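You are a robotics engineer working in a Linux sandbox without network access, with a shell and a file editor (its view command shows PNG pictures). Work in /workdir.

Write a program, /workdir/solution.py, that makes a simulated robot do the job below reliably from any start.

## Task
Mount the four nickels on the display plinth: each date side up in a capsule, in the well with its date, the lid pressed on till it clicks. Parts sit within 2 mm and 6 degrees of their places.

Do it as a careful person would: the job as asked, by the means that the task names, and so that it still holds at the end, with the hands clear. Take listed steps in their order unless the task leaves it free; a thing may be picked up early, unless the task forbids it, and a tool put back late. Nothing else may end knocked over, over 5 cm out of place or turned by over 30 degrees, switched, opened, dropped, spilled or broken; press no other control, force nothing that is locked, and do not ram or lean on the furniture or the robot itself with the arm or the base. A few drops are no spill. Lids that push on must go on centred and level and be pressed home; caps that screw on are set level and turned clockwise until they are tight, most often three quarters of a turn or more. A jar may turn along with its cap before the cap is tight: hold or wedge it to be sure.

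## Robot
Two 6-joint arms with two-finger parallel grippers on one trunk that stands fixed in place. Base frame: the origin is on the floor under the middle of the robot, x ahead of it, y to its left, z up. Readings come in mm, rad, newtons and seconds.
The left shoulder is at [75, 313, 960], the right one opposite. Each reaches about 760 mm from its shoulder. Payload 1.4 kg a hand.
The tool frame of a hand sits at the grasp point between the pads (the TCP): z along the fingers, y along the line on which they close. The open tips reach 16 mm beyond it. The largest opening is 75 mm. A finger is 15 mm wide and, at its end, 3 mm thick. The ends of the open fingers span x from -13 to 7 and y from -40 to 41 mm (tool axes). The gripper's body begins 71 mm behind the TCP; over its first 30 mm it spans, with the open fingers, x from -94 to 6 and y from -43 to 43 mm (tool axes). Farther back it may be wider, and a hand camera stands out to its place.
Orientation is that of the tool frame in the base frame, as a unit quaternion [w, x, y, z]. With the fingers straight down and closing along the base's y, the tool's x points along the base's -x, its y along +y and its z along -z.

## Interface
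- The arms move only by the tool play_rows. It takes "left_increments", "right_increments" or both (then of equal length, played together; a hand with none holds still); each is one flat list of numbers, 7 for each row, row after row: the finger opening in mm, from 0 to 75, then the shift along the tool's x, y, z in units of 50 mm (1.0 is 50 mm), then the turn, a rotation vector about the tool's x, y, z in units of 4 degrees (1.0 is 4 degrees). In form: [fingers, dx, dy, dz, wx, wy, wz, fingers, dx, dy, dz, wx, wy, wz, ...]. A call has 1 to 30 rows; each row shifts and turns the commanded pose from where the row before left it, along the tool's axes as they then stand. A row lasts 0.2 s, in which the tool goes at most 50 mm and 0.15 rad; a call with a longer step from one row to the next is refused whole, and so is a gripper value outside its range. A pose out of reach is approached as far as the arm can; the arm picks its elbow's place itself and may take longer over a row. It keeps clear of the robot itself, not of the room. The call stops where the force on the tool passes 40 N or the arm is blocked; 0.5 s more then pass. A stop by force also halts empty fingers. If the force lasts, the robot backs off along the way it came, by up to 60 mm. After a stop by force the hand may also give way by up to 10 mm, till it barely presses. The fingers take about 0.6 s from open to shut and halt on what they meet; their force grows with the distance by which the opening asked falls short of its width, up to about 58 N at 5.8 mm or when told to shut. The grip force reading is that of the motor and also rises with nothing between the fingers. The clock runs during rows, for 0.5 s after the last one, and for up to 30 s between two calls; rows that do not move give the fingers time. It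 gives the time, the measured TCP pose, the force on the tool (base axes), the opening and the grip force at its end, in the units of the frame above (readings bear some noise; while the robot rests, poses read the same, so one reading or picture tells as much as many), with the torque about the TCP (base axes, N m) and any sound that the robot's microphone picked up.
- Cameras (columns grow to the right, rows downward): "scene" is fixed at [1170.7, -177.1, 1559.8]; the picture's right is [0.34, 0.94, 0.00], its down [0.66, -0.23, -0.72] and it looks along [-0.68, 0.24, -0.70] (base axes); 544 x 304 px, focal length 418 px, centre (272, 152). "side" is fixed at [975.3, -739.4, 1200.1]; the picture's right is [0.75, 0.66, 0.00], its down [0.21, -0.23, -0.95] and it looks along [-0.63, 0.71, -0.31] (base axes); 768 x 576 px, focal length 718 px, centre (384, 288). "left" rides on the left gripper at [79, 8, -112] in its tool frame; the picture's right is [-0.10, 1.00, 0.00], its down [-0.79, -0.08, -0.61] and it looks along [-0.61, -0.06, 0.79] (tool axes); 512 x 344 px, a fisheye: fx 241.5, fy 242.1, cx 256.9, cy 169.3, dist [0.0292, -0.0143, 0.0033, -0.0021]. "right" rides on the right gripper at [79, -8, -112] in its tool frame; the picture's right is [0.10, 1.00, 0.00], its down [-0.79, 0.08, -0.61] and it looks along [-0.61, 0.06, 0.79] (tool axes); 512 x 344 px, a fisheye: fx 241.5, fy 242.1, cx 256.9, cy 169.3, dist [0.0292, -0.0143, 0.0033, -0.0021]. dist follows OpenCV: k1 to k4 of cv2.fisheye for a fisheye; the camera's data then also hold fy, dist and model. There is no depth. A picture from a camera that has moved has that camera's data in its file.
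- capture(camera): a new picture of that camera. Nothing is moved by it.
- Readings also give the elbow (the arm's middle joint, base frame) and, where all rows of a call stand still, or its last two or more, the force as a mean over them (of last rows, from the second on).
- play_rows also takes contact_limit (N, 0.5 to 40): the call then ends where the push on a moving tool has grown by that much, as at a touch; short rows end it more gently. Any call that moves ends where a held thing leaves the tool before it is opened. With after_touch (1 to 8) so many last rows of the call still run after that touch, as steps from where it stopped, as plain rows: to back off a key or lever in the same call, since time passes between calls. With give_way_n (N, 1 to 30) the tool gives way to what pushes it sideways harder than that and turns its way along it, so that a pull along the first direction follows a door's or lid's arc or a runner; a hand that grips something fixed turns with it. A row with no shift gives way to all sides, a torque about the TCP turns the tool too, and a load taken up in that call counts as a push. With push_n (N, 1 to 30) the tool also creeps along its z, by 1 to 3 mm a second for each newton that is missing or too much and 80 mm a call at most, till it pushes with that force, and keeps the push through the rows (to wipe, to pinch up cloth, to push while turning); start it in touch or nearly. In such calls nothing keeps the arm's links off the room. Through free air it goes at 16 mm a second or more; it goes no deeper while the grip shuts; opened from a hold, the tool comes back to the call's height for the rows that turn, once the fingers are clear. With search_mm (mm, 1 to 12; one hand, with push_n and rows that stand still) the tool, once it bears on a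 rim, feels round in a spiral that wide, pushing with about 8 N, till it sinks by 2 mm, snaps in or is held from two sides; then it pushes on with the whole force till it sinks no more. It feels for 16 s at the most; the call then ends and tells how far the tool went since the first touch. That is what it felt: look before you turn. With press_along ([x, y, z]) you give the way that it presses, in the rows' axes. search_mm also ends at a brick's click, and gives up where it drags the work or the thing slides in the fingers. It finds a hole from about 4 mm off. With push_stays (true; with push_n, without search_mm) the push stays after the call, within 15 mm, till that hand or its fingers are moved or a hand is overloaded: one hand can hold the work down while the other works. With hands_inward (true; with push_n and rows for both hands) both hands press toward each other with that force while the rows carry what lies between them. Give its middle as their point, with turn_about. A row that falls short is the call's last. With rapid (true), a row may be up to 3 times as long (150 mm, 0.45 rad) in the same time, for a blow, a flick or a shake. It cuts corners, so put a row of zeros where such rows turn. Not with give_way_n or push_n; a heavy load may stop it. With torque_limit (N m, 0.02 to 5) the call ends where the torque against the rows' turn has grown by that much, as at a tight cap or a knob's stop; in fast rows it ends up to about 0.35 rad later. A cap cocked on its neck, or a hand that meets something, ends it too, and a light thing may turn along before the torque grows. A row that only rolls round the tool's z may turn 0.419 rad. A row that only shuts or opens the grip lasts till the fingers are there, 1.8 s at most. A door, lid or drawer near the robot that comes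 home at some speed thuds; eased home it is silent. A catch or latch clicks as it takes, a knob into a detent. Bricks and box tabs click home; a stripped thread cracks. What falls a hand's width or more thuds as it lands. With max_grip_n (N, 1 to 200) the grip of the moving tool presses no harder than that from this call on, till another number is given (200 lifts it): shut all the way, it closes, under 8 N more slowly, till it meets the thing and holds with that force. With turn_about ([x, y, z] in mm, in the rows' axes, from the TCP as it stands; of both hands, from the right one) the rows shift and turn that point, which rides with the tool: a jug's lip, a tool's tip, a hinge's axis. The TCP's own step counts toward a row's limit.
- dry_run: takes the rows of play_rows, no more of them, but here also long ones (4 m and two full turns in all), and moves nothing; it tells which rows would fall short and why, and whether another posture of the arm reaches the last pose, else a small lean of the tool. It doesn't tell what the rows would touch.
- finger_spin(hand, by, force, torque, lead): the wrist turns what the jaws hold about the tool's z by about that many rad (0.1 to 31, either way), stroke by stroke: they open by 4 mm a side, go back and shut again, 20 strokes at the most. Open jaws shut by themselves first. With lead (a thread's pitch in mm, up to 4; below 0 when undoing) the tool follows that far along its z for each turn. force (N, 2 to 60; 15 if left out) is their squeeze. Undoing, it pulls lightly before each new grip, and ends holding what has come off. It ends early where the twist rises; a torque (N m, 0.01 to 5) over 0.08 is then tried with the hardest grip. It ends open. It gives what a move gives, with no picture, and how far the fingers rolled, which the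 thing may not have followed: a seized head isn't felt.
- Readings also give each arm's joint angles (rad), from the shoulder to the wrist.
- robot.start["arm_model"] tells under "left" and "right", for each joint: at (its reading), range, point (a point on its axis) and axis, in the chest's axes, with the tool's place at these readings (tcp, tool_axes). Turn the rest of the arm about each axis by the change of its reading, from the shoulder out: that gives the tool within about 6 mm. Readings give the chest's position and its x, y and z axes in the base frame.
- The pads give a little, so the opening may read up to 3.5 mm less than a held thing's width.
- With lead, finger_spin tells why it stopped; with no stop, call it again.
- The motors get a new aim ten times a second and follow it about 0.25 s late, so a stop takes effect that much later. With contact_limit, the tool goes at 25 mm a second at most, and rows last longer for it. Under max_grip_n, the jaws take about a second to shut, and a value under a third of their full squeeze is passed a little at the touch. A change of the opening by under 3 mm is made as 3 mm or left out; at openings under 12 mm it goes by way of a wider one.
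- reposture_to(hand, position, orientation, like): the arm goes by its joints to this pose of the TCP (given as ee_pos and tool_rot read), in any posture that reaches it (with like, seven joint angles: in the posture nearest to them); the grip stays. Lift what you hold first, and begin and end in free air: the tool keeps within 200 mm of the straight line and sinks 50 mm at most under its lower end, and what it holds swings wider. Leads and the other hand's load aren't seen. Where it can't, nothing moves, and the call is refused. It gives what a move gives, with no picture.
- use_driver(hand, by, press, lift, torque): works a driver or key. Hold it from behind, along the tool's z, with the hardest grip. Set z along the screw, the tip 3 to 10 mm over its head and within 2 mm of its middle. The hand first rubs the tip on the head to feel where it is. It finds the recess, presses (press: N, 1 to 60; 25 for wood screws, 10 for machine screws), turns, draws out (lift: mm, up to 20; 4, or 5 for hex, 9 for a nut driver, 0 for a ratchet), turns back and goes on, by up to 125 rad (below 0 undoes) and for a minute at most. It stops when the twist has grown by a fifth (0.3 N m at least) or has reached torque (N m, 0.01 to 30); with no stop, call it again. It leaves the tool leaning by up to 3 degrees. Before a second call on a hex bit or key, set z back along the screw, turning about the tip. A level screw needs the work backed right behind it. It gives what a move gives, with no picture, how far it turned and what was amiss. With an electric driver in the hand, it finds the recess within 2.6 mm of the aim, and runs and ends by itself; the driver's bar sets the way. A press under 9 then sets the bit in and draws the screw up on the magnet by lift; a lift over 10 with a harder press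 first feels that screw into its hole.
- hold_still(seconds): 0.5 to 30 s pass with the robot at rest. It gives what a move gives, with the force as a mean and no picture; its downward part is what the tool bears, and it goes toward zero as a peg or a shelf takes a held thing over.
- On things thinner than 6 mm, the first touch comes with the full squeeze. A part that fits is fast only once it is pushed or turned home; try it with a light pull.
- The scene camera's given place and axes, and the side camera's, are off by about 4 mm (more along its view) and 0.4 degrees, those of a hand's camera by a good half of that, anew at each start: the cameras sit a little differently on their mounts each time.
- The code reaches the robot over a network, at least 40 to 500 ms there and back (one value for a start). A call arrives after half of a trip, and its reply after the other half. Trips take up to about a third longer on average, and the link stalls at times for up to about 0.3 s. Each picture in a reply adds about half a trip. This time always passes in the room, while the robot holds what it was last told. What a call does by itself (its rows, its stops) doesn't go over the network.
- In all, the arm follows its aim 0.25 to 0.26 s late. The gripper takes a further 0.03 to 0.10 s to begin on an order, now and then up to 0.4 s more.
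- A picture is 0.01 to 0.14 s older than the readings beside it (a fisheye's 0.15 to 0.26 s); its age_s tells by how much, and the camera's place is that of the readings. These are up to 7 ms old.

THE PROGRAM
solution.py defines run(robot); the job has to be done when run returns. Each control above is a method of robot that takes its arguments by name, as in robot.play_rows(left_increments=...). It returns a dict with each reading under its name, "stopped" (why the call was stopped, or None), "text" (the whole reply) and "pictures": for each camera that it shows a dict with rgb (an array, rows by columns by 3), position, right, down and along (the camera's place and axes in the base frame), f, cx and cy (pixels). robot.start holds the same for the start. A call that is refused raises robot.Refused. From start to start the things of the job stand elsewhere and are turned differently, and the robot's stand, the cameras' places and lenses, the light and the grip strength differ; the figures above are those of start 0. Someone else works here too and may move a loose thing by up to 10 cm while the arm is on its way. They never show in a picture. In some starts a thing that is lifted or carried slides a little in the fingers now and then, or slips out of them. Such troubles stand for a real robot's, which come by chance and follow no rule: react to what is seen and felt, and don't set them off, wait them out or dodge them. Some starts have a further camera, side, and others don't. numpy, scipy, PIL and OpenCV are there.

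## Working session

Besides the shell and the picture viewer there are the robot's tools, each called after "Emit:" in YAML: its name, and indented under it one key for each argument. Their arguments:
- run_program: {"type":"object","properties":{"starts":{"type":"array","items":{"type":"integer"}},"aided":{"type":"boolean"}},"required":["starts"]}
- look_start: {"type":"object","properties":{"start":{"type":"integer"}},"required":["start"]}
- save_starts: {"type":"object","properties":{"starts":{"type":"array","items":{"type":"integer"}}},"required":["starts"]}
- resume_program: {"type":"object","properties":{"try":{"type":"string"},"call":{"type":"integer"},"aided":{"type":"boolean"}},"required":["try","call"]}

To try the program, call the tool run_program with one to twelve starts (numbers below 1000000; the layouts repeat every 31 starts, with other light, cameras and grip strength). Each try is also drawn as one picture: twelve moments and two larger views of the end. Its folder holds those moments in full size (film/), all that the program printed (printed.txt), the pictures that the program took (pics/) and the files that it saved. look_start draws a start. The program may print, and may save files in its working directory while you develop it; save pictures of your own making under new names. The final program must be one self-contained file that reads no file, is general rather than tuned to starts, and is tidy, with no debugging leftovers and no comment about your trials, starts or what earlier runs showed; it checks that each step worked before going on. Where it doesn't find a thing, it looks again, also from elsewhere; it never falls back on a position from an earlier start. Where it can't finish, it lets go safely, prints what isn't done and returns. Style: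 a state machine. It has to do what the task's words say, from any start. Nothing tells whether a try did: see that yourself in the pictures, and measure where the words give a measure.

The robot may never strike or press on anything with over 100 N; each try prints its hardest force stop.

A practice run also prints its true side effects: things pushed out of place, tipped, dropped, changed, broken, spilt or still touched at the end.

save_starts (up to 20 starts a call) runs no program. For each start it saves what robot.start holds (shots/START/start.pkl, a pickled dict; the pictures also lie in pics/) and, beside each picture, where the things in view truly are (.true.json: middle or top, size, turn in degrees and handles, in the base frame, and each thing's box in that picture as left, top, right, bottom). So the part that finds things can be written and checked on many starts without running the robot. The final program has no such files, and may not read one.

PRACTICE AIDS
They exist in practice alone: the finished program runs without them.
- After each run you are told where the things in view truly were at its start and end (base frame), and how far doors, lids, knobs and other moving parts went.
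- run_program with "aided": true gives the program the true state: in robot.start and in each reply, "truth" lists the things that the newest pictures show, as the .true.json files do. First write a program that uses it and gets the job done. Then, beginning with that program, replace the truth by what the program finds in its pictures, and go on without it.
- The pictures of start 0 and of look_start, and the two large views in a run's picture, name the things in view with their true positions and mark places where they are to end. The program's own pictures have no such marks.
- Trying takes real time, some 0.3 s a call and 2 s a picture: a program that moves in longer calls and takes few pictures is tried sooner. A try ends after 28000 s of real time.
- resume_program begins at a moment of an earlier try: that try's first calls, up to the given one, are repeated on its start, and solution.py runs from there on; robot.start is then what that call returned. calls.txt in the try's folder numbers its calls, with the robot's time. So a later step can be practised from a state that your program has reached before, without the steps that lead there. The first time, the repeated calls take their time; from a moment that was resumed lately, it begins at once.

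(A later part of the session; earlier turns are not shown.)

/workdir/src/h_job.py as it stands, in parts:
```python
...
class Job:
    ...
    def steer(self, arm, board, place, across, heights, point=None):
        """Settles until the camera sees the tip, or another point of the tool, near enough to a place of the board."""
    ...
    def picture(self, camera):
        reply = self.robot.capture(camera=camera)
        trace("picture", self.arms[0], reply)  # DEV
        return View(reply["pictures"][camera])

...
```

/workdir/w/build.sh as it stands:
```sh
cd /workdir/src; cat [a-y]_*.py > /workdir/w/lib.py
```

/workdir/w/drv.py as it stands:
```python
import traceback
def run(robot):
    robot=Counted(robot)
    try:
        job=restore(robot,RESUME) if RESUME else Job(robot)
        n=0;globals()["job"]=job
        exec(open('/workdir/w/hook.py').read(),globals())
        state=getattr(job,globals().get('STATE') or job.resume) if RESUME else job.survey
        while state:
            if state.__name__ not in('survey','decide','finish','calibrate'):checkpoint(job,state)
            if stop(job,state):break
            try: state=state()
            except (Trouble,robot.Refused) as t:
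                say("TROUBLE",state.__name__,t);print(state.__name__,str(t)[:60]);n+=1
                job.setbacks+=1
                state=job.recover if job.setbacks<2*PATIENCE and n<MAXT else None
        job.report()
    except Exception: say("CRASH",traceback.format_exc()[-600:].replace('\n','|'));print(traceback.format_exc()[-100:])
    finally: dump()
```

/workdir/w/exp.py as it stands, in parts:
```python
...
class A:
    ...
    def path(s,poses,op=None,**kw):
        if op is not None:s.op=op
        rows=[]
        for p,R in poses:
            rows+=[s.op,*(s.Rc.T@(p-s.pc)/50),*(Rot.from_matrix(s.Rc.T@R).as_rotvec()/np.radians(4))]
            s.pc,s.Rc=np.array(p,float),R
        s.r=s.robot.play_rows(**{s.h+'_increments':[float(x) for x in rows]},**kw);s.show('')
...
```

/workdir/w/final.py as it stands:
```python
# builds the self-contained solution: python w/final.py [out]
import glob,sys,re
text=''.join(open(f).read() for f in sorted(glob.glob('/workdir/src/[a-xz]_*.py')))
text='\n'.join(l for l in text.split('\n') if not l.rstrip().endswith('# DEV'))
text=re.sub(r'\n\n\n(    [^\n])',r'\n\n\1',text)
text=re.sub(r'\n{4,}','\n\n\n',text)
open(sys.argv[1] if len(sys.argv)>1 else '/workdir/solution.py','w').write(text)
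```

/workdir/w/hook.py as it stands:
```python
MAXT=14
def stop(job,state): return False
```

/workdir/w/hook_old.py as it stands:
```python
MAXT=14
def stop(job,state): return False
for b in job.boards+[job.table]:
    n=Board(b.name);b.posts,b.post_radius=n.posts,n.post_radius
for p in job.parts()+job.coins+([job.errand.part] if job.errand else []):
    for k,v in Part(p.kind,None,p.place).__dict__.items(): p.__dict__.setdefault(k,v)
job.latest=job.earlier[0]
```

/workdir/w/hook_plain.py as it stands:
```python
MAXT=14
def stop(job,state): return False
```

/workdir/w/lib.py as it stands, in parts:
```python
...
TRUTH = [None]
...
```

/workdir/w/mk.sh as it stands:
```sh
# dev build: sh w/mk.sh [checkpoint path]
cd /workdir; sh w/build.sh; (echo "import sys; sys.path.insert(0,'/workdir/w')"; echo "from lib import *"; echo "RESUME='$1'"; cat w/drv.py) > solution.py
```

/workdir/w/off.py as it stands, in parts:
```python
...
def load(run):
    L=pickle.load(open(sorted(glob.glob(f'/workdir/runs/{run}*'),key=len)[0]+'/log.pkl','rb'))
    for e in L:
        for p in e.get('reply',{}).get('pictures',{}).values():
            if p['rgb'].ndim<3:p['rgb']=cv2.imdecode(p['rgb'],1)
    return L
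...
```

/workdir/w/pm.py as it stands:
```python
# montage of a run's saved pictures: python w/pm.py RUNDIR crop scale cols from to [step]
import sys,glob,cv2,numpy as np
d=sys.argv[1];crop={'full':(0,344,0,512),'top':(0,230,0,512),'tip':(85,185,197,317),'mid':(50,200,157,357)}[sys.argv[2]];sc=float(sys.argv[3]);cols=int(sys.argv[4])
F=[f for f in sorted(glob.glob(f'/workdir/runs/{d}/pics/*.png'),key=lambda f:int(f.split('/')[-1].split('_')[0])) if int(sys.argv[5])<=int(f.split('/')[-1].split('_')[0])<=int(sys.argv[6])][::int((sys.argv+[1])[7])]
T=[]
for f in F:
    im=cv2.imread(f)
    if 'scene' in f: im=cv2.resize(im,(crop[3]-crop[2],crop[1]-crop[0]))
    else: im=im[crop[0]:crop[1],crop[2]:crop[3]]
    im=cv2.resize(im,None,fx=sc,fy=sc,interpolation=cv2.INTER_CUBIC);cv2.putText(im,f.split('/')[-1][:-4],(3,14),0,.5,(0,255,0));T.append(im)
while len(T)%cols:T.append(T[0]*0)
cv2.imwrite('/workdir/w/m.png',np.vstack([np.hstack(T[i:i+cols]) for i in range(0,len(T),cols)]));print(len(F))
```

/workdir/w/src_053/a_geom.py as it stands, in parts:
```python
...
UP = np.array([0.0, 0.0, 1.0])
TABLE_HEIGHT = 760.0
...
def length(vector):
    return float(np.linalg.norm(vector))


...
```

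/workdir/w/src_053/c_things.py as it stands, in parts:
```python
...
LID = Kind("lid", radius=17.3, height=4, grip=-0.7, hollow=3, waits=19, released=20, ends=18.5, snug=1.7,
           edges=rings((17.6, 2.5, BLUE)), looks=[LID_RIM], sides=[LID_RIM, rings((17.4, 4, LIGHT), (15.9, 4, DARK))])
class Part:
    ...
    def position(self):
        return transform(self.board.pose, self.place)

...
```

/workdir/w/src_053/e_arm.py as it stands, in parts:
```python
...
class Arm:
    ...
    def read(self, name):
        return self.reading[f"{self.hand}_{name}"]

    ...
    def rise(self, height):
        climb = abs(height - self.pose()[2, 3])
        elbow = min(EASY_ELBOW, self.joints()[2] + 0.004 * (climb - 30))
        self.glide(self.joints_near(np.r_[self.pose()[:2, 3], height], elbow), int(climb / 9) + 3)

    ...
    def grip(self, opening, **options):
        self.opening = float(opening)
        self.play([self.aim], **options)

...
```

```bash
cd /workdir; cp w/hook_old.py w/hook.py; cat >> w/hook.py <<'E'
def _T(arm,tag):
    arm.picture();t=TRUTH[0];t=t['things'] if isinstance(t,dict) else t
    print(tag,[(x['name'][:12],x['centre'],x.get('tilt')) for x in t if length((np.array(x['centre'])-lid.position())[:2])<22],arm.clicked)
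e=job.errand;arm=e.arm;lid=e.part
_T(arm,'before')
arm.opening=LID.gape
job.steer(arm,job.plinth,e.place+12*UP,3,(-4,4))
job.steer(arm,job.plinth,e.place+1.0*UP,1.5,(-1,0.8))
arm.grip(0,max_grip_n=20);print('op',arm.read('opening'))
arm.rise(TABLE_HEIGHT+50);print('op',arm.read('opening'))
_T(arm,'lifted')
def stop(job,state): return True
E
sh w/mk.sh /workdir/runs/039_start407/job295.pkl
```

```text
(no output)
```

Emit:
resume_program:
  try: "runs/039_start407"
  call: 295
  aided: true

```text
start 407: the program ran to its end; ended at 652 s after 10 calls; force stops 0; side effects: capsule lid is still touched; picture: runs/055_start407/film.png
truly, at the start (base frame, mm): display plinth middle [600.0, -74.0, 769.0], turned 160.0 degrees; coin capsule middle [503.0, 168.0, 780.0], turned -86.0 degrees; old nickel middle [393.0, -7.0, 780.0], turned -122.0 degrees; coin capsule middle [506.0, 112.0, 780.0], turned -86.0 degrees; dark war nickel middle [390.0, -107.0, 780.0], turned -97.0 degrees; coin capsule middle [563.0, 171.0, 780.0], turned -86.0 degrees; shiny nickel middle [395.0, 43.0, 780.0], turned -72.0 degrees; coin capsule middle [566.0, 116.0, 780.0], turned -86.0 degrees; modern nickel middle [392.0, -57.0, 780.0], turned -47.0 degrees; capsule lid middle [468.0, -265.0, 781.0], turned -80.0 degrees; capsule lid middle [478.0, -320.0, 781.0], turned -80.0 degrees; capsule lid middle [527.0, -255.0, 781.0], turned -80.0 degrees; capsule lid middle [537.0, -310.0, 781.0], turned -80.0 degrees; lid board middle [503.0, -288.0, 771.0], turned -80.0 degrees; find board middle [381.0, -32.0, 769.0], turned -92.0 degrees; capsule board middle [534.0, 142.0, 768.0], turned -86.0 degrees
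truly, at the end (base frame, mm): display plinth middle [580.0, -81.0, 769.0], turned 143.0 degrees; coin capsule middle [513.0, -44.0, 778.0], turned -105.0 degrees; old nickel middle [633.0, -136.0, 806.0], turned -148.0 degrees; coin capsule middle [633.0, -136.0, 805.0], turned -135.0 degrees; dark war nickel middle [390.0, -107.0, 780.0], turned -97.0 degrees; coin capsule middle [563.0, 171.0, 780.0], turned -86.0 degrees; shiny nickel middle [395.0, 43.0, 780.0], turned -72.0 degrees; coin capsule middle [566.0, 116.0, 780.0], turned -86.0 degrees; modern nickel middle [513.0, -44.0, 779.0], turned -41.0 degrees; capsule lid middle [513.0, -44.0, 781.0], turned -52.0 degrees; capsule lid middle [633.0, -136.0, 809.0], turned -56.0 degrees; capsule lid middle [527.0, -255.0, 781.0], turned -80.0 degrees; capsule lid middle [537.0, -310.0, 781.0], turned -80.0 degrees; scale power button middle [778.0, -152.0, 775.0], slid to -0.0 (shut 0.0, open 2.0); scale tare button middle [778.0, -208.0, 775.0], slid to -0.0 (shut 0.0, open 2.0); lid board middle [503.0, -288.0, 771.0], turned -80.0 degrees
truly, parts that move: scale tare button slides from 0 (shut) to 2 (open) mm: -0 at the start, -0 to -0 on the way, -0 at the end; scale power button slides from 0 (shut) to 2 (open) mm: -0 at the start, -0 to -0 on the way, -0 at the end; coin case lid turns from 0 (shut) to 105 (open) degrees: -0 at the start, -0 to -0 on the way, -0 at the end
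before [('old nickel', [632.0, -135.0, 779.0], 0), ('coin capsule', [632.0, -135.0, 778.0], 0), ('capsule lid', [632.0, -135.0, 782.0], 0)] True
op 34.2
op 34.2
lifted [('old nickel', [633.0, -136.0, 806.0], 0), ('coin capsule', [633.0, -136.0, 805.0], 0), ('capsule lid', [633.0, -136.0, 809.0], 0)] True
Not done: well 1 has a lid that is not pressed home.
Not done: well 2 has no capsule.
Not done: well 3 has no capsule.
```

```bash
cd /workdir; cp w/hook_plain.py w/hook.py; python w/final.py; cmp solution.py w/sol_053.py && echo same
```

```text
same
```

Emit:
run_program:
  starts: [6634,7518,3554,3252,5137,1978,6180,5727,969,6312]
  aided: false

```text
start 6634: the program ran to its end; ended at 1099 s after 555 calls; force stops 0; side effects: none; picture: runs/056_start6634/film.png
truly, at the start (base frame, mm): display plinth middle [652.0, 91.0, 769.0], turned 22.0 degrees; coin capsule middle [542.0, 348.0, 780.0], turned -94.0 degrees; old nickel middle [434.0, 136.0, 780.0], turned -116.0 degrees; coin capsule middle [538.0, 292.0, 780.0], turned -94.0 degrees; dark war nickel middle [440.0, 37.0, 780.0], turned -91.0 degrees; coin capsule middle [601.0, 344.0, 780.0], turned -94.0 degrees; shiny nickel middle [430.0, 186.0, 780.0], turned -66.0 degrees; coin capsule middle [597.0, 288.0, 780.0], turned -94.0 degrees; modern nickel middle [437.0, 87.0, 780.0], turned -41.0 degrees; capsule lid middle [408.0, -99.0, 781.0], turned -58.0 degrees; capsule lid middle [438.0, -147.0, 781.0], turned -58.0 degrees; capsule lid middle [459.0, -68.0, 781.0], turned -58.0 degrees; capsule lid middle [489.0, -115.0, 781.0], turned -58.0 degrees; lid board middle [448.0, -107.0, 771.0], turned -58.0 degrees; capsule board middle [570.0, 318.0, 768.0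], turned -94.0 degrees
truly, at the end (base frame, mm): display plinth middle [625.0, 72.0, 769.0], turned 37.0 degrees; coin capsule middle [637.0, 96.0, 778.0], turned -136.0 degrees; old nickel middle [559.0, 36.0, 779.0], turned -142.0 degrees; coin capsule middle [677.0, 126.0, 778.0], turned -121.0 degrees; dark war nickel middle [599.0, 66.0, 779.0], turned -88.0 degrees; coin capsule middle [559.0, 36.0, 778.0], turned -151.0 degrees; shiny nickel middle [636.0, 96.0, 779.0], turned -79.0 degrees; coin capsule middle [599.0, 66.0, 778.0], turned -129.0 degrees; modern nickel middle [677.0, 127.0, 779.0], turned -37.0 degrees; capsule lid middle [677.0, 126.0, 781.0], turned -43.0 degrees; capsule lid middle [599.0, 66.0, 781.0], turned -52.0 degrees; capsule lid middle [637.0, 96.0, 781.0], turned -51.0 degrees; capsule lid middle [559.0, 36.0, 781.0], turned -50.0 degrees; capsule board middle [570.0, 318.0, 768.0], turned -94.0 degrees; find board middle [423.0, 111.0, 769.0], turned -86.0 degrees; lid board middle [448.0, -107.0, 771.0], turned -58.0 degrees
truly, parts that move: scale tare button slides from 0 (shut) to 2 (open) mm: -0 at the start, -0 to -0 on the way, -0 at the end; coin case lid turns from 0 (shut) to 105 (open) degrees: -0 at the start, -0 to -0 on the way, -0 at the end; scale power button slides from 0 (shut) to 2 (open) mm: -0 at the start, -0 to -0 on the way, -0 at the end
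All four nickels are mounted.

start 7518: the program ran to its end; ended at 722 s after 384 calls; force stops 0; side effects: none; picture: runs/056_start7518/film.png
truly, at the start (base frame, mm): display plinth middle [473.0, 94.0, 769.0], turned -99.0 degrees; coin capsule middle [326.0, 342.0, 780.0], turned -91.0 degrees; old nickel middle [325.0, 130.0, 780.0], turned -119.0 degrees; coin capsule middle [325.0, 286.0, 780.0], turned -91.0 degrees; dark war nickel middle [327.0, 30.0, 780.0], turned -94.0 degrees; coin capsule middle [386.0, 342.0, 780.0], turned -91.0 degrees; shiny nickel middle [324.0, 180.0, 780.0], turned -69.0 degrees; coin capsule middle [385.0, 286.0, 780.0], turned -91.0 degrees; modern nickel middle [326.0, 80.0, 780.0], turned -44.0 degrees; capsule lid middle [418.0, -103.0, 781.0], turned -92.0 degrees; capsule lid middle [417.0, -159.0, 781.0], turned -92.0 degrees; capsule lid middle [478.0, -104.0, 781.0], turned -92.0 degrees; capsule lid middle [477.0, -160.0, 781.0], turned -92.0 degrees; find board middle [313.0, 105.0, 769.0], turned -89.0 degrees; capsule board middle [356.0, 314.0, 768.0], turned -91.0 degrees; coin case lid middle [619.0, 285.0, 785.0], turned to -0.0 degrees (shut 0.0, open 105.0)
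truly, at the end (base frame, mm): display plinth middle [473.0, 94.0, 769.0], turned -100.0 degrees; coin capsule middle [481.0, 68.0, 778.0], turned -122.0 degrees; old nickel middle [498.0, 166.0, 779.0], turned -100.0 degrees; coin capsule middle [473.0, 18.0, 778.0], turned -120.0 degrees; dark war nickel middle [490.0, 117.0, 779.0], turned -69.0 degrees; coin capsule middle [498.0, 166.0, 778.0], turned -110.0 degrees; shiny nickel middle [482.0, 68.0, 779.0], turned -70.0 degrees; coin capsule middle [490.0, 117.0, 778.0], turned -106.0 degrees; modern nickel middle [473.0, 18.0, 779.0], turned -40.0 degrees; capsule lid middle [473.0, 18.0, 781.0], turned -78.0 degrees; capsule lid middle [481.0, 68.0, 781.0], turned -71.0 degrees; capsule lid middle [490.0, 117.0, 781.0], turned -73.0 degrees; capsule lid middle [498.0, 166.0, 781.0], turned -30.0 degrees; capsule board middle [356.0, 314.0, 768.0], turned -91.0 degrees; find board middle [313.0, 105.0, 769.0], turned -89.0 degrees; lid board middle [448.0, -131.0, 771.0], turned -92.0 degrees
truly, parts that move: coin case lid turns from 0 (shut) to 105 (open) degrees: -0 at the start, -0 to -0 on the way, -0 at the end; scale power button slides from 0 (shut) to 2 (open) mm: -0 at the start, -0 to -0 on the way, -0 at the end; scale tare button slides from 0 (shut) to 2 (open) mm: -0 at the start, -0 to -0 on the way, -0 at the end
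All four nickels are mounted.

start 3554: the program ran to its end; ended at 1080 s after 589 calls; force stops 0; side effects: none; picture: runs/056_start3554/film.png
truly, at the start (base frame, mm): display plinth middle [597.0, 9.0, 769.0], turned -167.0 degrees; coin capsule middle [432.0, 240.0, 780.0], turned -79.0 degrees; old nickel middle [418.0, 35.0, 780.0], turned -125.0 degrees; coin capsule middle [442.0, 185.0, 780.0], turned -79.0 degrees; dark war nickel middle [409.0, -65.0, 780.0], turned -100.0 degrees; coin capsule middle [491.0, 251.0, 780.0], turned -79.0 degrees; shiny nickel middle [423.0, 84.0, 780.0], turned -75.0 degrees; coin capsule middle [501.0, 196.0, 780.0], turned -79.0 degrees; modern nickel middle [414.0, -15.0, 780.0], turned -50.0 degrees; capsule lid middle [474.0, -177.0, 781.0], turned -83.0 degrees; capsule lid middle [481.0, -233.0, 781.0], turned -83.0 degrees; capsule lid middle [533.0, -170.0, 781.0], turned -83.0 degrees; capsule lid middle [540.0, -225.0, 781.0], turned -83.0 degrees; find board middle [404.0, 11.0, 769.0], turned -95.0 degrees; capsule board middle [467.0, 218.0, 768.0], turned -79.0 degrees; coin case lid middle [669.0, 185.0, 785.0], turned to -0.0 degrees (shut 0.0, open 105.0)
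truly, at the end (base frame, mm): display plinth middle [615.0, -7.0, 769.0], turned -145.0 degrees; coin capsule middle [682.0, 27.0, 778.0], turned -122.0 degrees; old nickel middle [682.0, 27.0, 779.0], turned -130.0 degrees; coin capsule middle [641.0, -2.0, 778.0], turned -122.0 degrees; dark war nickel middle [641.0, -2.0, 779.0], turned -114.0 degrees; coin capsule middle [601.0, -31.0, 778.0], turned -137.0 degrees; shiny nickel middle [600.0, -30.0, 779.0], turned -108.0 degrees; coin capsule middle [561.0, -59.0, 778.0], turned -130.0 degrees; modern nickel middle [561.0, -58.0, 779.0], turned -73.0 degrees; capsule lid middle [601.0, -31.0, 781.0], turned -94.0 degrees; capsule lid middle [641.0, -2.0, 781.0], turned -81.0 degrees; capsule lid middle [682.0, 27.0, 781.0], turned -68.0 degrees; capsule lid middle [561.0, -59.0, 781.0], turned -90.0 degrees; capsule board middle [467.0, 218.0, 768.0], turned -79.0 degrees; lid board middle [507.0, -201.0, 771.0], turned -83.0 degrees
truly, parts that move: coin case lid turns from 0 (shut) to 105 (open) degrees: -0 at the start, -0 to -0 on the way, -0 at the end; scale power button slides from 0 (shut) to 2 (open) mm: -0 at the start, -0 to -0 on the way, -0 at the end; scale tare button slides from 0 (shut) to 2 (open) mm: -0 at the start, -0 to -0 on the way, -0 at the end
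All four nickels are mounted.

start 3252: the program ran to its end; ended at 1341 s after 725 calls; force stops 0; side effects: none; picture: runs/056_start3252/film.png
truly, at the start (base frame, mm): display plinth middle [668.0, -15.0, 769.0], turned -96.0 degrees; coin capsule middle [493.0, 297.0, 780.0], turned -80.0 degrees; old nickel middle [491.0, 95.0, 780.0], turned -104.0 degrees; coin capsule middle [502.0, 242.0, 780.0], turned -80.0 degrees; dark war nickel middle [519.0, -1.0, 780.0], turned -79.0 degrees; coin capsule middle [552.0, 307.0, 780.0], turned -80.0 degrees; shiny nickel middle [477.0, 143.0, 780.0], turned -54.0 degrees; coin capsule middle [561.0, 252.0, 780.0], turned -80.0 degrees; modern nickel middle [505.0, 47.0, 780.0], turned -29.0 degrees; capsule lid middle [406.0, -118.0, 781.0], turned -70.0 degrees; capsule lid middle [425.0, -171.0, 781.0], turned -70.0 degrees; capsule lid middle [462.0, -98.0, 781.0], turned -70.0 degrees; capsule lid middle [481.0, -150.0, 781.0], turned -70.0 degrees; lid board middle [443.0, -134.0, 771.0], turned -70.0 degrees; find board middle [487.0, 68.0, 769.0], turned -74.0 degrees; capsule board middle [527.0, 274.0, 768.0], turned -80.0 degrees
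truly, at the end (base frame, mm): display plinth middle [670.0, -50.0, 769.0], turned -90.0 degrees; coin capsule middle [683.0, 24.0, 778.0], turned -112.0 degrees; old nickel middle [683.0, 24.0, 779.0], turned -115.0 degrees; coin capsule middle [683.0, -26.0, 778.0], turned -112.0 degrees; dark war nickel middle [683.0, -26.0, 779.0], turned -93.0 degrees; coin capsule middle [683.0, -76.0, 778.0], turned -119.0 degrees; shiny nickel middle [683.0, -76.0, 779.0], turned -70.0 degrees; coin capsule middle [683.0, -124.0, 778.0], turned -127.0 degrees; modern nickel middle [683.0, -124.0, 779.0], turned -54.0 degrees; capsule lid middle [683.0, -26.0, 781.0], turned -64.0 degrees; capsule lid middle [683.0, 24.0, 781.0], turned -55.0 degrees; capsule lid middle [683.0, -124.0, 781.0], turned -81.0 degrees; capsule lid middle [683.0, -76.0, 781.0], turned -67.0 degrees; capsule board middle [527.0, 274.0, 768.0], turned -80.0 degrees; lid board middle [443.0, -134.0, 771.0], turned -70.0 degrees
truly, parts that move: coin case lid turns from 0 (shut) to 105 (open) degrees: -0 at the start, -0 to -0 on the way, -0 at the end; scale power button slides from 0 (shut) to 2 (open) mm: -0 at the start, -0 to -0 on the way, -0 at the end; scale tare button slides from 0 (shut) to 2 (open) mm: -0 at the start, -0 to -0 on the way, -0 at the end
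All four nickels are mounted.

start 5137: the program ran to its end; ended at 730 s after 379 calls; force stops 0; side effects: none; picture: runs/056_start5137/film.png
truly, at the start (base frame, mm): display plinth middle [464.0, 5.0, 769.0], turned -101.0 degrees; coin capsule middle [381.0, 225.0, 780.0], turned -77.0 degrees; old nickel middle [325.0, 48.0, 780.0], turned -125.0 degrees; coin capsule middle [394.0, 170.0, 780.0], turned -77.0 degrees; dark war nickel middle [317.0, -52.0, 780.0], turned -100.0 degrees; coin capsule middle [440.0, 238.0, 780.0], turned -77.0 degrees; shiny nickel middle [329.0, 98.0, 780.0], turned -75.0 degrees; coin capsule middle [452.0, 184.0, 780.0], turned -77.0 degrees; modern nickel middle [321.0, -2.0, 780.0], turned -50.0 degrees; capsule lid middle [427.0, -179.0, 781.0], turned -88.0 degrees; capsule lid middle [429.0, -235.0, 781.0], turned -88.0 degrees; capsule lid middle [487.0, -178.0, 781.0], turned -88.0 degrees; capsule lid middle [489.0, -234.0, 781.0], turned -88.0 degrees; find board middle [311.0, 24.0, 769.0], turned -95.0 degrees; lid board middle [458.0, -206.0, 771.0], turned -88.0 degrees; capsule board middle [417.0, 204.0, 768.0], turned -77.0 degrees
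truly, at the end (base frame, mm): display plinth middle [464.0, 5.0, 769.0], turned -101.0 degrees; coin capsule middle [480.0, 28.0, 778.0], turned -91.0 degrees; old nickel middle [491.0, 77.0, 779.0], turned -98.0 degrees; coin capsule middle [471.0, -21.0, 778.0], turned -86.0 degrees; dark war nickel middle [480.0, 28.0, 779.0], turned -81.0 degrees; coin capsule middle [490.0, 77.0, 778.0], turned -93.0 degrees; shiny nickel middle [471.0, -21.0, 779.0], turned -63.0 degrees; coin capsule middle [462.0, -70.0, 778.0], turned -96.0 degrees; modern nickel middle [462.0, -70.0, 779.0], turned -40.0 degrees; capsule lid middle [471.0, -21.0, 781.0], turned -70.0 degrees; capsule lid middle [480.0, 28.0, 781.0], turned -56.0 degrees; capsule lid middle [462.0, -70.0, 781.0], turned -76.0 degrees; capsule lid middle [490.0, 77.0, 781.0], turned -53.0 degrees; capsule board middle [417.0, 204.0, 768.0], turned -77.0 degrees; lid board middle [458.0, -206.0, 771.0], turned -88.0 degrees
truly, parts that move: coin case lid turns from 0 (shut) to 105 (open) degrees: -0 at the start, -0 to -0 on the way, -0 at the end; scale power button slides from 0 (shut) to 2 (open) mm: -0 at the start, -0 to -0 on the way, -0 at the end; scale tare button slides from 0 (shut) to 2 (open) mm: -0 at the start, -0 to -0 on the way, -0 at the end
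All four nickels are mounted.

start 1978: the program ran to its end; ended at 720 s after 351 calls; force stops 0; side effects: none; picture: runs/056_start1978/film.png
truly, at the start (base frame, mm): display plinth middle [481.0, 89.0, 769.0], turned 71.0 degrees; coin capsule middle [380.0, 346.0, 780.0], turned -105.0 degrees; old nickel middle [366.0, 141.0, 780.0], turned -125.0 degrees; coin capsule middle [366.0, 292.0, 780.0], turned -105.0 degrees; dark war nickel middle [358.0, 42.0, 780.0], turned -100.0 degrees; coin capsule middle [438.0, 331.0, 780.0], turned -105.0 degrees; shiny nickel middle [370.0, 191.0, 780.0], turned -75.0 degrees; coin capsule middle [424.0, 277.0, 780.0], turned -105.0 degrees; modern nickel middle [362.0, 92.0, 780.0], turned -50.0 degrees; capsule lid middle [326.0, -65.0, 781.0], turned -95.0 degrees; capsule lid middle [321.0, -121.0, 781.0], turned -95.0 degrees; capsule lid middle [385.0, -71.0, 781.0], turned -95.0 degrees; capsule lid middle [380.0, -126.0, 781.0], turned -95.0 degrees; lid board middle [353.0, -96.0, 771.0], turned -95.0 degrees; find board middle [352.0, 118.0, 769.0], turned -95.0 degrees; capsule board middle [402.0, 311.0, 768.0], turned -105.0 degrees
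truly, at the end (base frame, mm): display plinth middle [481.0, 89.0, 769.0], turned 71.0 degrees; coin capsule middle [462.0, 70.0, 778.0], turned -135.0 degrees; old nickel middle [445.0, 23.0, 779.0], turned -129.0 degrees; coin capsule middle [446.0, 23.0, 778.0], turned -132.0 degrees; dark war nickel middle [462.0, 70.0, 779.0], turned -88.0 degrees; coin capsule middle [495.0, 164.0, 778.0], turned -130.0 degrees; shiny nickel middle [479.0, 117.0, 779.0], turned -70.0 degrees; coin capsule middle [479.0, 117.0, 778.0], turned -117.0 degrees; modern nickel middle [495.0, 164.0, 779.0], turned -32.0 degrees; capsule lid middle [446.0, 23.0, 781.0], turned -77.0 degrees; capsule lid middle [479.0, 117.0, 781.0], turned -63.0 degrees; capsule lid middle [462.0, 70.0, 781.0], turned -78.0 degrees; capsule lid middle [496.0, 164.0, 782.0], turned -61.0 degrees; capsule board middle [402.0, 311.0, 768.0], turned -105.0 degrees; find board middle [352.0, 118.0, 769.0], turned -95.0 degrees; lid board middle [353.0, -96.0, 771.0], turned -95.0 degrees
truly, parts that move: coin case lid turns from 0 (shut) to 105 (open) degrees: -0 at the start, -0 to -0 on the way, -0 at the end; scale power button slides from 0 (shut) to 2 (open) mm: -0 at the start, -0 to -0 on the way, -0 at the end; scale tare button slides from 0 (shut) to 2 (open) mm: -0 at the start, -0 to -0 on the way, -0 at the end
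All four nickels are mounted.

start 6180: the program ran to its end; ended at 1347 s after 686 calls; force stops 0; side effects: none; picture: runs/056_start6180/film.png
truly, at the start (base frame, mm): display plinth middle [639.0, 34.0, 769.0], turned -86.0 degrees; coin capsule middle [539.0, 254.0, 780.0], turned -60.0 degrees; old nickel middle [486.0, 81.0, 780.0], turned -120.0 degrees; coin capsule middle [567.0, 206.0, 780.0], turned -60.0 degrees; dark war nickel middle [486.0, -19.0, 780.0], turned -95.0 degrees; coin capsule middle [591.0, 284.0, 780.0], turned -60.0 degrees; shiny nickel middle [486.0, 131.0, 780.0], turned -70.0 degrees; coin capsule middle [619.0, 236.0, 780.0], turned -60.0 degrees; modern nickel middle [486.0, 31.0, 780.0], turned -45.0 degrees; capsule lid middle [495.0, -137.0, 781.0], turned -83.0 degrees; capsule lid middle [502.0, -193.0, 781.0], turned -83.0 degrees; capsule lid middle [554.0, -130.0, 781.0], turned -83.0 degrees; capsule lid middle [561.0, -185.0, 781.0], turned -83.0 degrees; lid board middle [528.0, -161.0, 771.0], turned -83.0 degrees; find board middle [474.0, 56.0, 769.0], turned -90.0 degrees
truly, at the end (base frame, mm): display plinth middle [639.0, 34.0, 769.0], turned -73.0 degrees; coin capsule middle [643.0, 60.0, 778.0], turned -65.0 degrees; old nickel middle [628.0, 108.0, 779.0], turned -92.0 degrees; coin capsule middle [628.0, 108.0, 778.0], turned -50.0 degrees; dark war nickel middle [642.0, 60.0, 779.0], turned -72.0 degrees; coin capsule middle [657.0, 14.0, 778.0], turned -80.0 degrees; shiny nickel middle [657.0, 14.0, 779.0], turned -65.0 degrees; coin capsule middle [672.0, -34.0, 778.0], turned -80.0 degrees; modern nickel middle [671.0, -34.0, 779.0], turned -40.0 degrees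; capsule lid middle [657.0, 14.0, 781.0], turned -57.0 degrees; capsule lid middle [643.0, 60.0, 781.0], turned -32.0 degrees; capsule lid middle [672.0, -34.0, 781.0], turned -59.0 degrees; capsule lid middle [628.0, 108.0, 781.0], turned -27.0 degrees; capsule board middle [579.0, 245.0, 768.0], turned -60.0 degrees; lid board middle [528.0, -161.0, 771.0], turned -83.0 degrees
truly, parts that move: scale tare button slides from 0 (shut) to 2 (open) mm: -0 at the start, -0 to -0 on the way, -0 at the end; coin case lid turns from 0 (shut) to 105 (open) degrees: -0 at the start, -0 to -0 on the way, -0 at the end; scale power button slides from 0 (shut) to 2 (open) mm: -0 at the start, -0 to -0 on the way, -0 at the end
All four nickels are mounted.

start 5727: the program ran to its end; ended at 1341 s after 676 calls; force stops 0; side effects: none; picture: runs/056_start5727/film.png
truly, at the start (base frame, mm): display plinth middle [622.0, 87.0, 769.0], turned -149.0 degrees; coin capsule middle [473.0, 350.0, 780.0], turned -103.0 degrees; old nickel middle [429.0, 141.0, 780.0], turned -110.0 degrees; coin capsule middle [461.0, 295.0, 780.0], turned -103.0 degrees; dark war nickel middle [445.0, 42.0, 780.0], turned -85.0 degrees; coin capsule middle [532.0, 336.0, 780.0], turned -103.0 degrees; shiny nickel middle [421.0, 190.0, 780.0], turned -60.0 degrees; coin capsule middle [519.0, 282.0, 780.0], turned -103.0 degrees; modern nickel middle [437.0, 91.0, 780.0], turned -35.0 degrees; capsule lid middle [505.0, -73.0, 781.0], turned -100.0 degrees; capsule lid middle [495.0, -128.0, 781.0], turned -100.0 degrees; capsule lid middle [564.0, -84.0, 781.0], turned -100.0 degrees; capsule lid middle [554.0, -139.0, 781.0], turned -100.0 degrees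; capsule board middle [496.0, 316.0, 768.0], turned -103.0 degrees
truly, at the end (base frame, mm): display plinth middle [656.0, 42.0, 769.0], turned -147.0 degrees; coin capsule middle [724.0, 73.0, 778.0], turned -154.0 degrees; old nickel middle [724.0, 73.0, 779.0], turned -136.0 degrees; coin capsule middle [600.0, -8.0, 778.0], turned -169.0 degrees; dark war nickel middle [682.0, 46.0, 779.0], turned -74.0 degrees; coin capsule middle [683.0, 46.0, 778.0], turned -153.0 degrees; shiny nickel middle [642.0, 20.0, 779.0], turned -100.0 degrees; coin capsule middle [642.0, 19.0, 778.0], turned -157.0 degrees; modern nickel middle [600.0, -8.0, 779.0], turned -80.0 degrees; capsule lid middle [600.0, -8.0, 781.0], turned -129.0 degrees; capsule lid middle [724.0, 73.0, 781.0], turned -90.0 degrees; capsule lid middle [683.0, 46.0, 781.0], turned -99.0 degrees; capsule lid middle [642.0, 19.0, 782.0], turned -97.0 degrees; capsule board middle [496.0, 316.0, 768.0], turned -103.0 degrees; find board middle [421.0, 114.0, 769.0], turned -80.0 degrees
truly, parts that move: scale tare button slides from 0 (shut) to 2 (open) mm: -0 at the start, -0 to -0 on the way, -0 at the end; coin case lid turns from 0 (shut) to 105 (open) degrees: -0 at the start, -0 to -0 on the way, -0 at the end; scale power button slides from 0 (shut) to 2 (open) mm: -0 at the start, -0 to -0 on the way, -0 at the end
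All four nickels are mounted.

start 969: the program ran to its end; ended at 1640 s after 727 calls; force stops 0; side effects: none; picture: runs/056_start969/film.png
truly, at the start (base frame, mm): display plinth middle [614.0, 29.0, 769.0], turned 9.0 degrees; coin capsule middle [458.0, 244.0, 780.0], turned -107.0 degrees; old nickel middle [462.0, 25.0, 780.0], turned -120.0 degrees; coin capsule middle [442.0, 190.0, 780.0], turned -107.0 degrees; dark war nickel middle [462.0, -75.0, 780.0], turned -95.0 degrees; coin capsule middle [516.0, 226.0, 780.0], turned -107.0 degrees; shiny nickel middle [462.0, 75.0, 780.0], turned -70.0 degrees; coin capsule middle [499.0, 173.0, 780.0], turned -107.0 degrees; modern nickel middle [462.0, -25.0, 780.0], turned -45.0 degrees; capsule lid middle [513.0, -158.0, 781.0], turned -122.0 degrees; capsule lid middle [483.0, -206.0, 781.0], turned -122.0 degrees; capsule lid middle [564.0, -190.0, 781.0], turned -122.0 degrees; capsule lid middle [534.0, -238.0, 781.0], turned -122.0 degrees; capsule board middle [479.0, 208.0, 768.0], turned -107.0 degrees; lid board middle [524.0, -198.0, 771.0], turned -122.0 degrees
truly, at the end (base frame, mm): display plinth middle [625.0, 1.0, 769.0], turned 23.0 degrees; coin capsule middle [643.0, 21.0, 778.0], turned -164.0 degrees; old nickel middle [552.0, -18.0, 779.0], turned -156.0 degrees; coin capsule middle [689.0, 41.0, 778.0], turned -150.0 degrees; dark war nickel middle [492.0, -44.0, 761.0], turned 103.0 degrees; coin capsule middle [552.0, -18.0, 778.0], turned -168.0 degrees; shiny nickel middle [642.0, 21.0, 779.0], turned -110.0 degrees; coin capsule middle [597.0, 1.0, 778.0], turned -157.0 degrees; modern nickel middle [688.0, 41.0, 779.0], turned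 -63.0 degrees; capsule lid middle [689.0, 41.0, 781.0], turned -124.0 degrees; capsule lid middle [552.0, -18.0, 781.0], turned -143.0 degrees; capsule lid middle [564.0, -190.0, 781.0], turned -122.0 degrees; capsule lid middle [643.0, 21.0, 781.0], turned -117.0 degrees; capsule board middle [479.0, 208.0, 768.0], turned -107.0 degrees; lid board middle [524.0, -198.0, 771.0], turned -122.0 degrees
truly, parts that move: scale tare button slides from 0 (shut) to 2 (open) mm: -0 at the start, -0 to -0 on the way, -0 at the end; coin case lid turns from 0 (shut) to 105 (open) degrees: -0 at the start, -0 to -0 on the way, -0 at the end; scale power button slides from 0 (shut) to 2 (open) mm: -0 at the start, -0 to -0 on the way, -0 at the end
Setback in put: stopped in row 8 (left hand): the held thing left the tool; the commanded pose is now the measured one
Setback in pick: the coin is not gripped
Setback in pick: the coin is not gripped
Setback in pick: the hand does not settle
Setback in pick: the coin is not gripped
Setback in pick: the coin is not gripped
Setback in pick: the coin is not gripped
Setback in pick: the coin is not gripped
Not done: well 2 has no coin.

start 6312: the program ran to its end; ended at 1340 s after 671 calls; force stops 0; side effects: none; picture: runs/056_start6312/film.png
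truly, at the start (base frame, mm): display plinth middle [550.0, -99.0, 769.0], turned -18.0 degrees; coin capsule middle [457.0, 152.0, 780.0], turned -89.0 degrees; old nickel middle [386.0, -5.0, 780.0], turned -118.0 degrees; coin capsule middle [458.0, 96.0, 780.0], turned -89.0 degrees; dark war nickel middle [389.0, -105.0, 780.0], turned -93.0 degrees; coin capsule middle [517.0, 153.0, 780.0], turned -89.0 degrees; shiny nickel middle [384.0, 45.0, 780.0], turned -68.0 degrees; coin capsule middle [518.0, 97.0, 780.0], turned -89.0 degrees; modern nickel middle [387.0, -55.0, 780.0], turned -43.0 degrees; capsule lid middle [372.0, -219.0, 781.0], turned -92.0 degrees; capsule lid middle [371.0, -275.0, 781.0], turned -92.0 degrees; capsule lid middle [432.0, -221.0, 781.0], turned -92.0 degrees; capsule lid middle [431.0, -277.0, 781.0], turned -92.0 degrees; lid board middle [402.0, -248.0, 771.0], turned -92.0 degrees; find board middle [374.0, -31.0, 769.0], turned -88.0 degrees; capsule board middle [488.0, 124.0, 768.0], turned -89.0 degrees
truly, at the end (base frame, mm): display plinth middle [527.0, -113.0, 769.0], turned -40.0 degrees; coin capsule middle [478.0, -55.0, 778.0], turned -107.0 degrees; old nickel middle [478.0, -54.0, 779.0], turned -113.0 degrees; coin capsule middle [592.0, -152.0, 778.0], turned -123.0 degrees; dark war nickel middle [513.0, -86.0, 781.0], turned -107.0 degrees; coin capsule middle [512.0, -86.0, 780.0], turned -125.0 degrees; shiny nickel middle [554.0, -128.0, 780.0], turned -119.0 degrees; coin capsule middle [562.0, -110.0, 781.0], turned -131.0 degrees; modern nickel middle [592.0, -151.0, 779.0], turned -65.0 degrees; capsule lid middle [512.0, -86.0, 782.0], turned -94.0 degrees; capsule lid middle [592.0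, -152.0, 782.0], turned -70.0 degrees; capsule lid middle [552.0, -123.0, 784.0], turned -92.0 degrees; capsule lid middle [478.0, -55.0, 781.0], turned -64.0 degrees; lid board middle [402.0, -248.0, 771.0], turned -92.0 degrees; capsule board middle [488.0, 124.0, 768.0], turned -89.0 degrees
truly, parts that move: scale tare button slides from 0 (shut) to 2 (open) mm: -0 at the start, -0 to -0 on the way, -0 at the end; scale power button slides from 0 (shut) to 2 (open) mm: -0 at the start, -0 to -0 on the way, -0 at the end; coin case lid turns from 0 (shut) to 105 (open) degrees: -0 at the start, -0 to -0 on the way, -0 at the end; microscope power button slides from 0 (shut) to 2 (open) mm: -0 at the start, -0 to -0 on the way, -0 at the end
Setback in put: stopped in row 16 (right hand): the held thing left the tool; the commanded pose is now the measured one
Setback in pick: the coin is not gripped
Setback in check: the lid does not sit in its place
Setback in pick: the lid is not gripped
Setback in seek: the lid is not found
Setback in seek: the lid is not found
Setback in decide: no lid is within reach
Not done: well 3 has no lid.
```

```bash
cd /workdir; for s in 969 6312 5727; do ls runs/056_start$s/pics/*scene.png | sed 's/.*\///;s/_scene.png//' | tr '\n' ' '; echo; ls runs/056_start$s/pics/ | tail -1; done; grep -n "reposture" runs/056_start969/calls.txt runs/056_start6312/calls.txt
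```

```text
000 037 053 055 057 059 061 063 065 067 069 071 080 256 289 290 321 367 396 417 418 437 689 707 709 711 713 715 717 719 721 723 725 727 729 731 733 739 740 750 752 754 756 758 760 762 764 766 768 770 772 774 780 781 
781_scene.png
000 037 053 055 057 059 061 070 437 476 477 659 660 689 718 719 726 
726_scene.png
000 038 054 056 058 060 062 064 066 068 070 072 074 076 078 080 082 084 086 088 090 092 094 103 639 652 654 656 658 660 662 664 666 668 670 672 674 676 678 680 682 684 686 692 693 705 707 709 711 713 715 717 719 721 727 728 
728_scene.png
runs/056_start969/calls.txt:215:215 478.4 s reposture_to
runs/056_start969/calls.txt:319:319 743.0 s reposture_to
runs/056_start6312/calls.txt:385:385 786.0 s reposture_to
```

```bash
cd /workdir; python w/pm.py 056_start969 mid 1.0 7 240 345
```

```text
30
```

View /workdir/w/m.png

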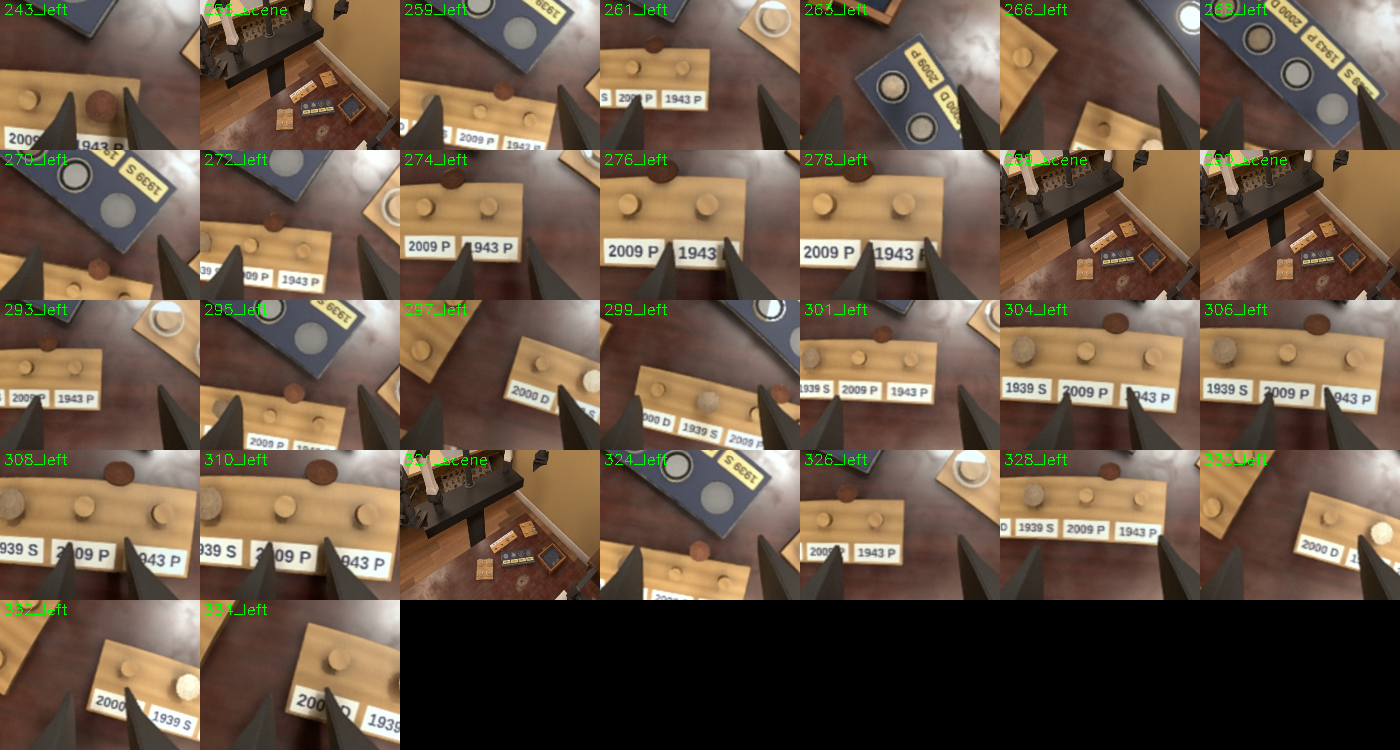

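```bash
cd /workdir; python w/pm.py 056_start6312 mid 1.0 7 420 560
```

```text
40
```

View /workdir/w/m.png

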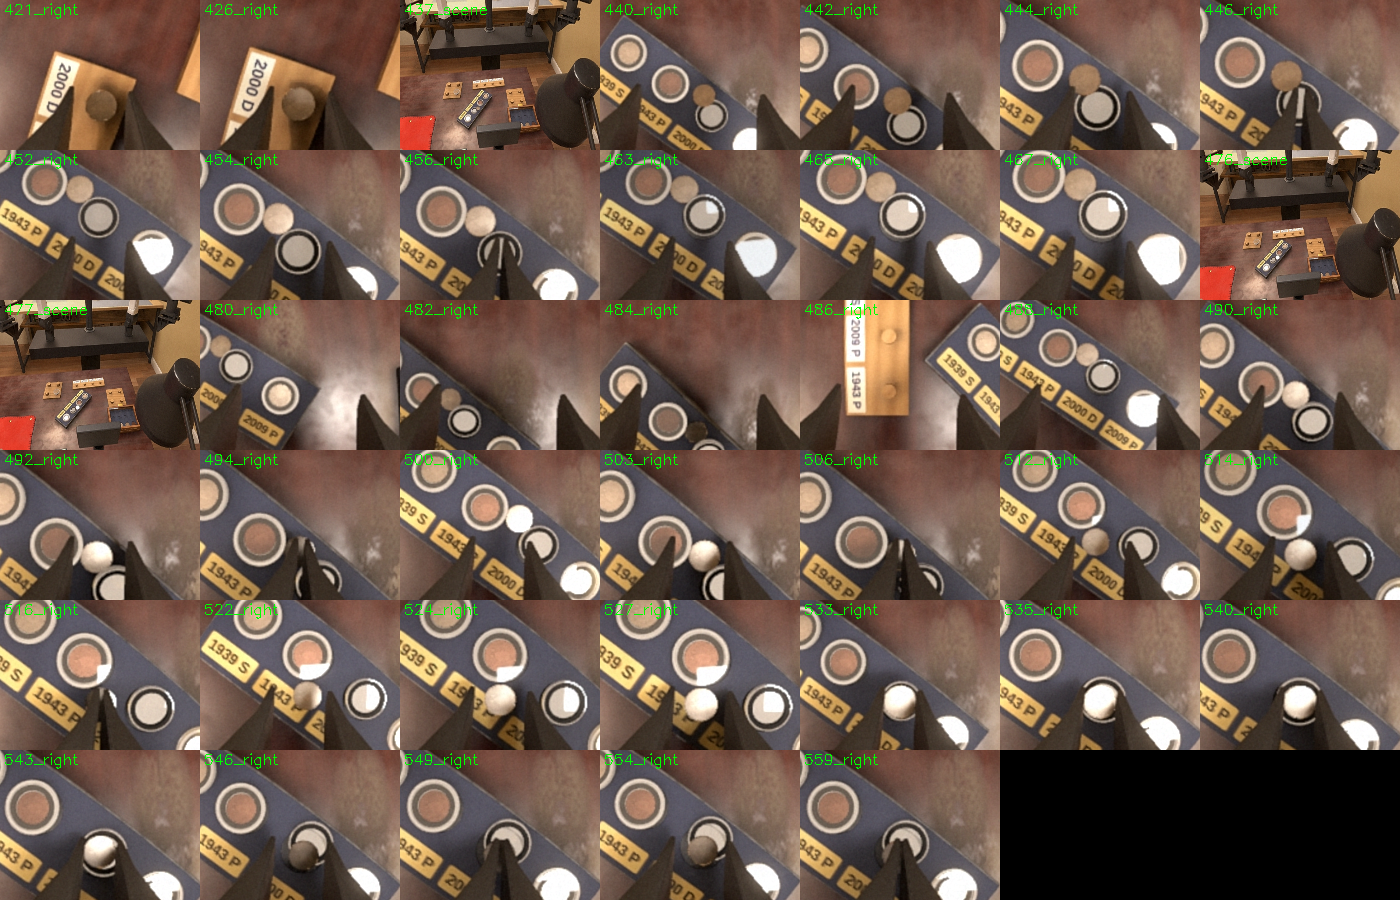

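```bash
cd /workdir; python - <<'E'
import cv2,numpy as np
T=[]
for n in ('000','038','103','639','692','705','721','728'):
    im=cv2.imread(f'runs/056_start5727/pics/{n}_scene.png')[110:290,150:450];im=cv2.resize(im,None,fx=1.2,fy=1.2,interpolation=cv2.INTER_CUBIC);cv2.putText(im,n,(3,14),0,.5,(0,255,0));T.append(im)
cv2.imwrite('w/m.png',np.vstack([np.hstack(T[:4]),np.hstack(T[4:])]))
E
cat > w/track.py <<'E'
# plinth poses in a run's saved scene pictures
import sys,glob,json;sys.path.insert(0,'/workdir/w')
from lib import *
from PIL import Image
def view(f):
    j=json.load(open(f[:-3]+'json'));return j,np.array(Image.open(f).convert('RGB'))
print(view(sorted(glob.glob(f'/workdir/runs/{sys.argv[1]}/pics/*scene.png'))[0])[0])
E
sh w/build.sh; python w/track.py 056_start5727
```

```text
{'position': [1208.0, 49.2, 1535.4], 'right': [0.1138, 0.9935, 0.0], 'down': [0.6704, -0.0768, -0.7381], 'along': [-0.7333, 0.084, -0.6747], 'f': 417.6, 'cx': 272.0, 'cy': 152.0, 'age_s': 0.105}
```

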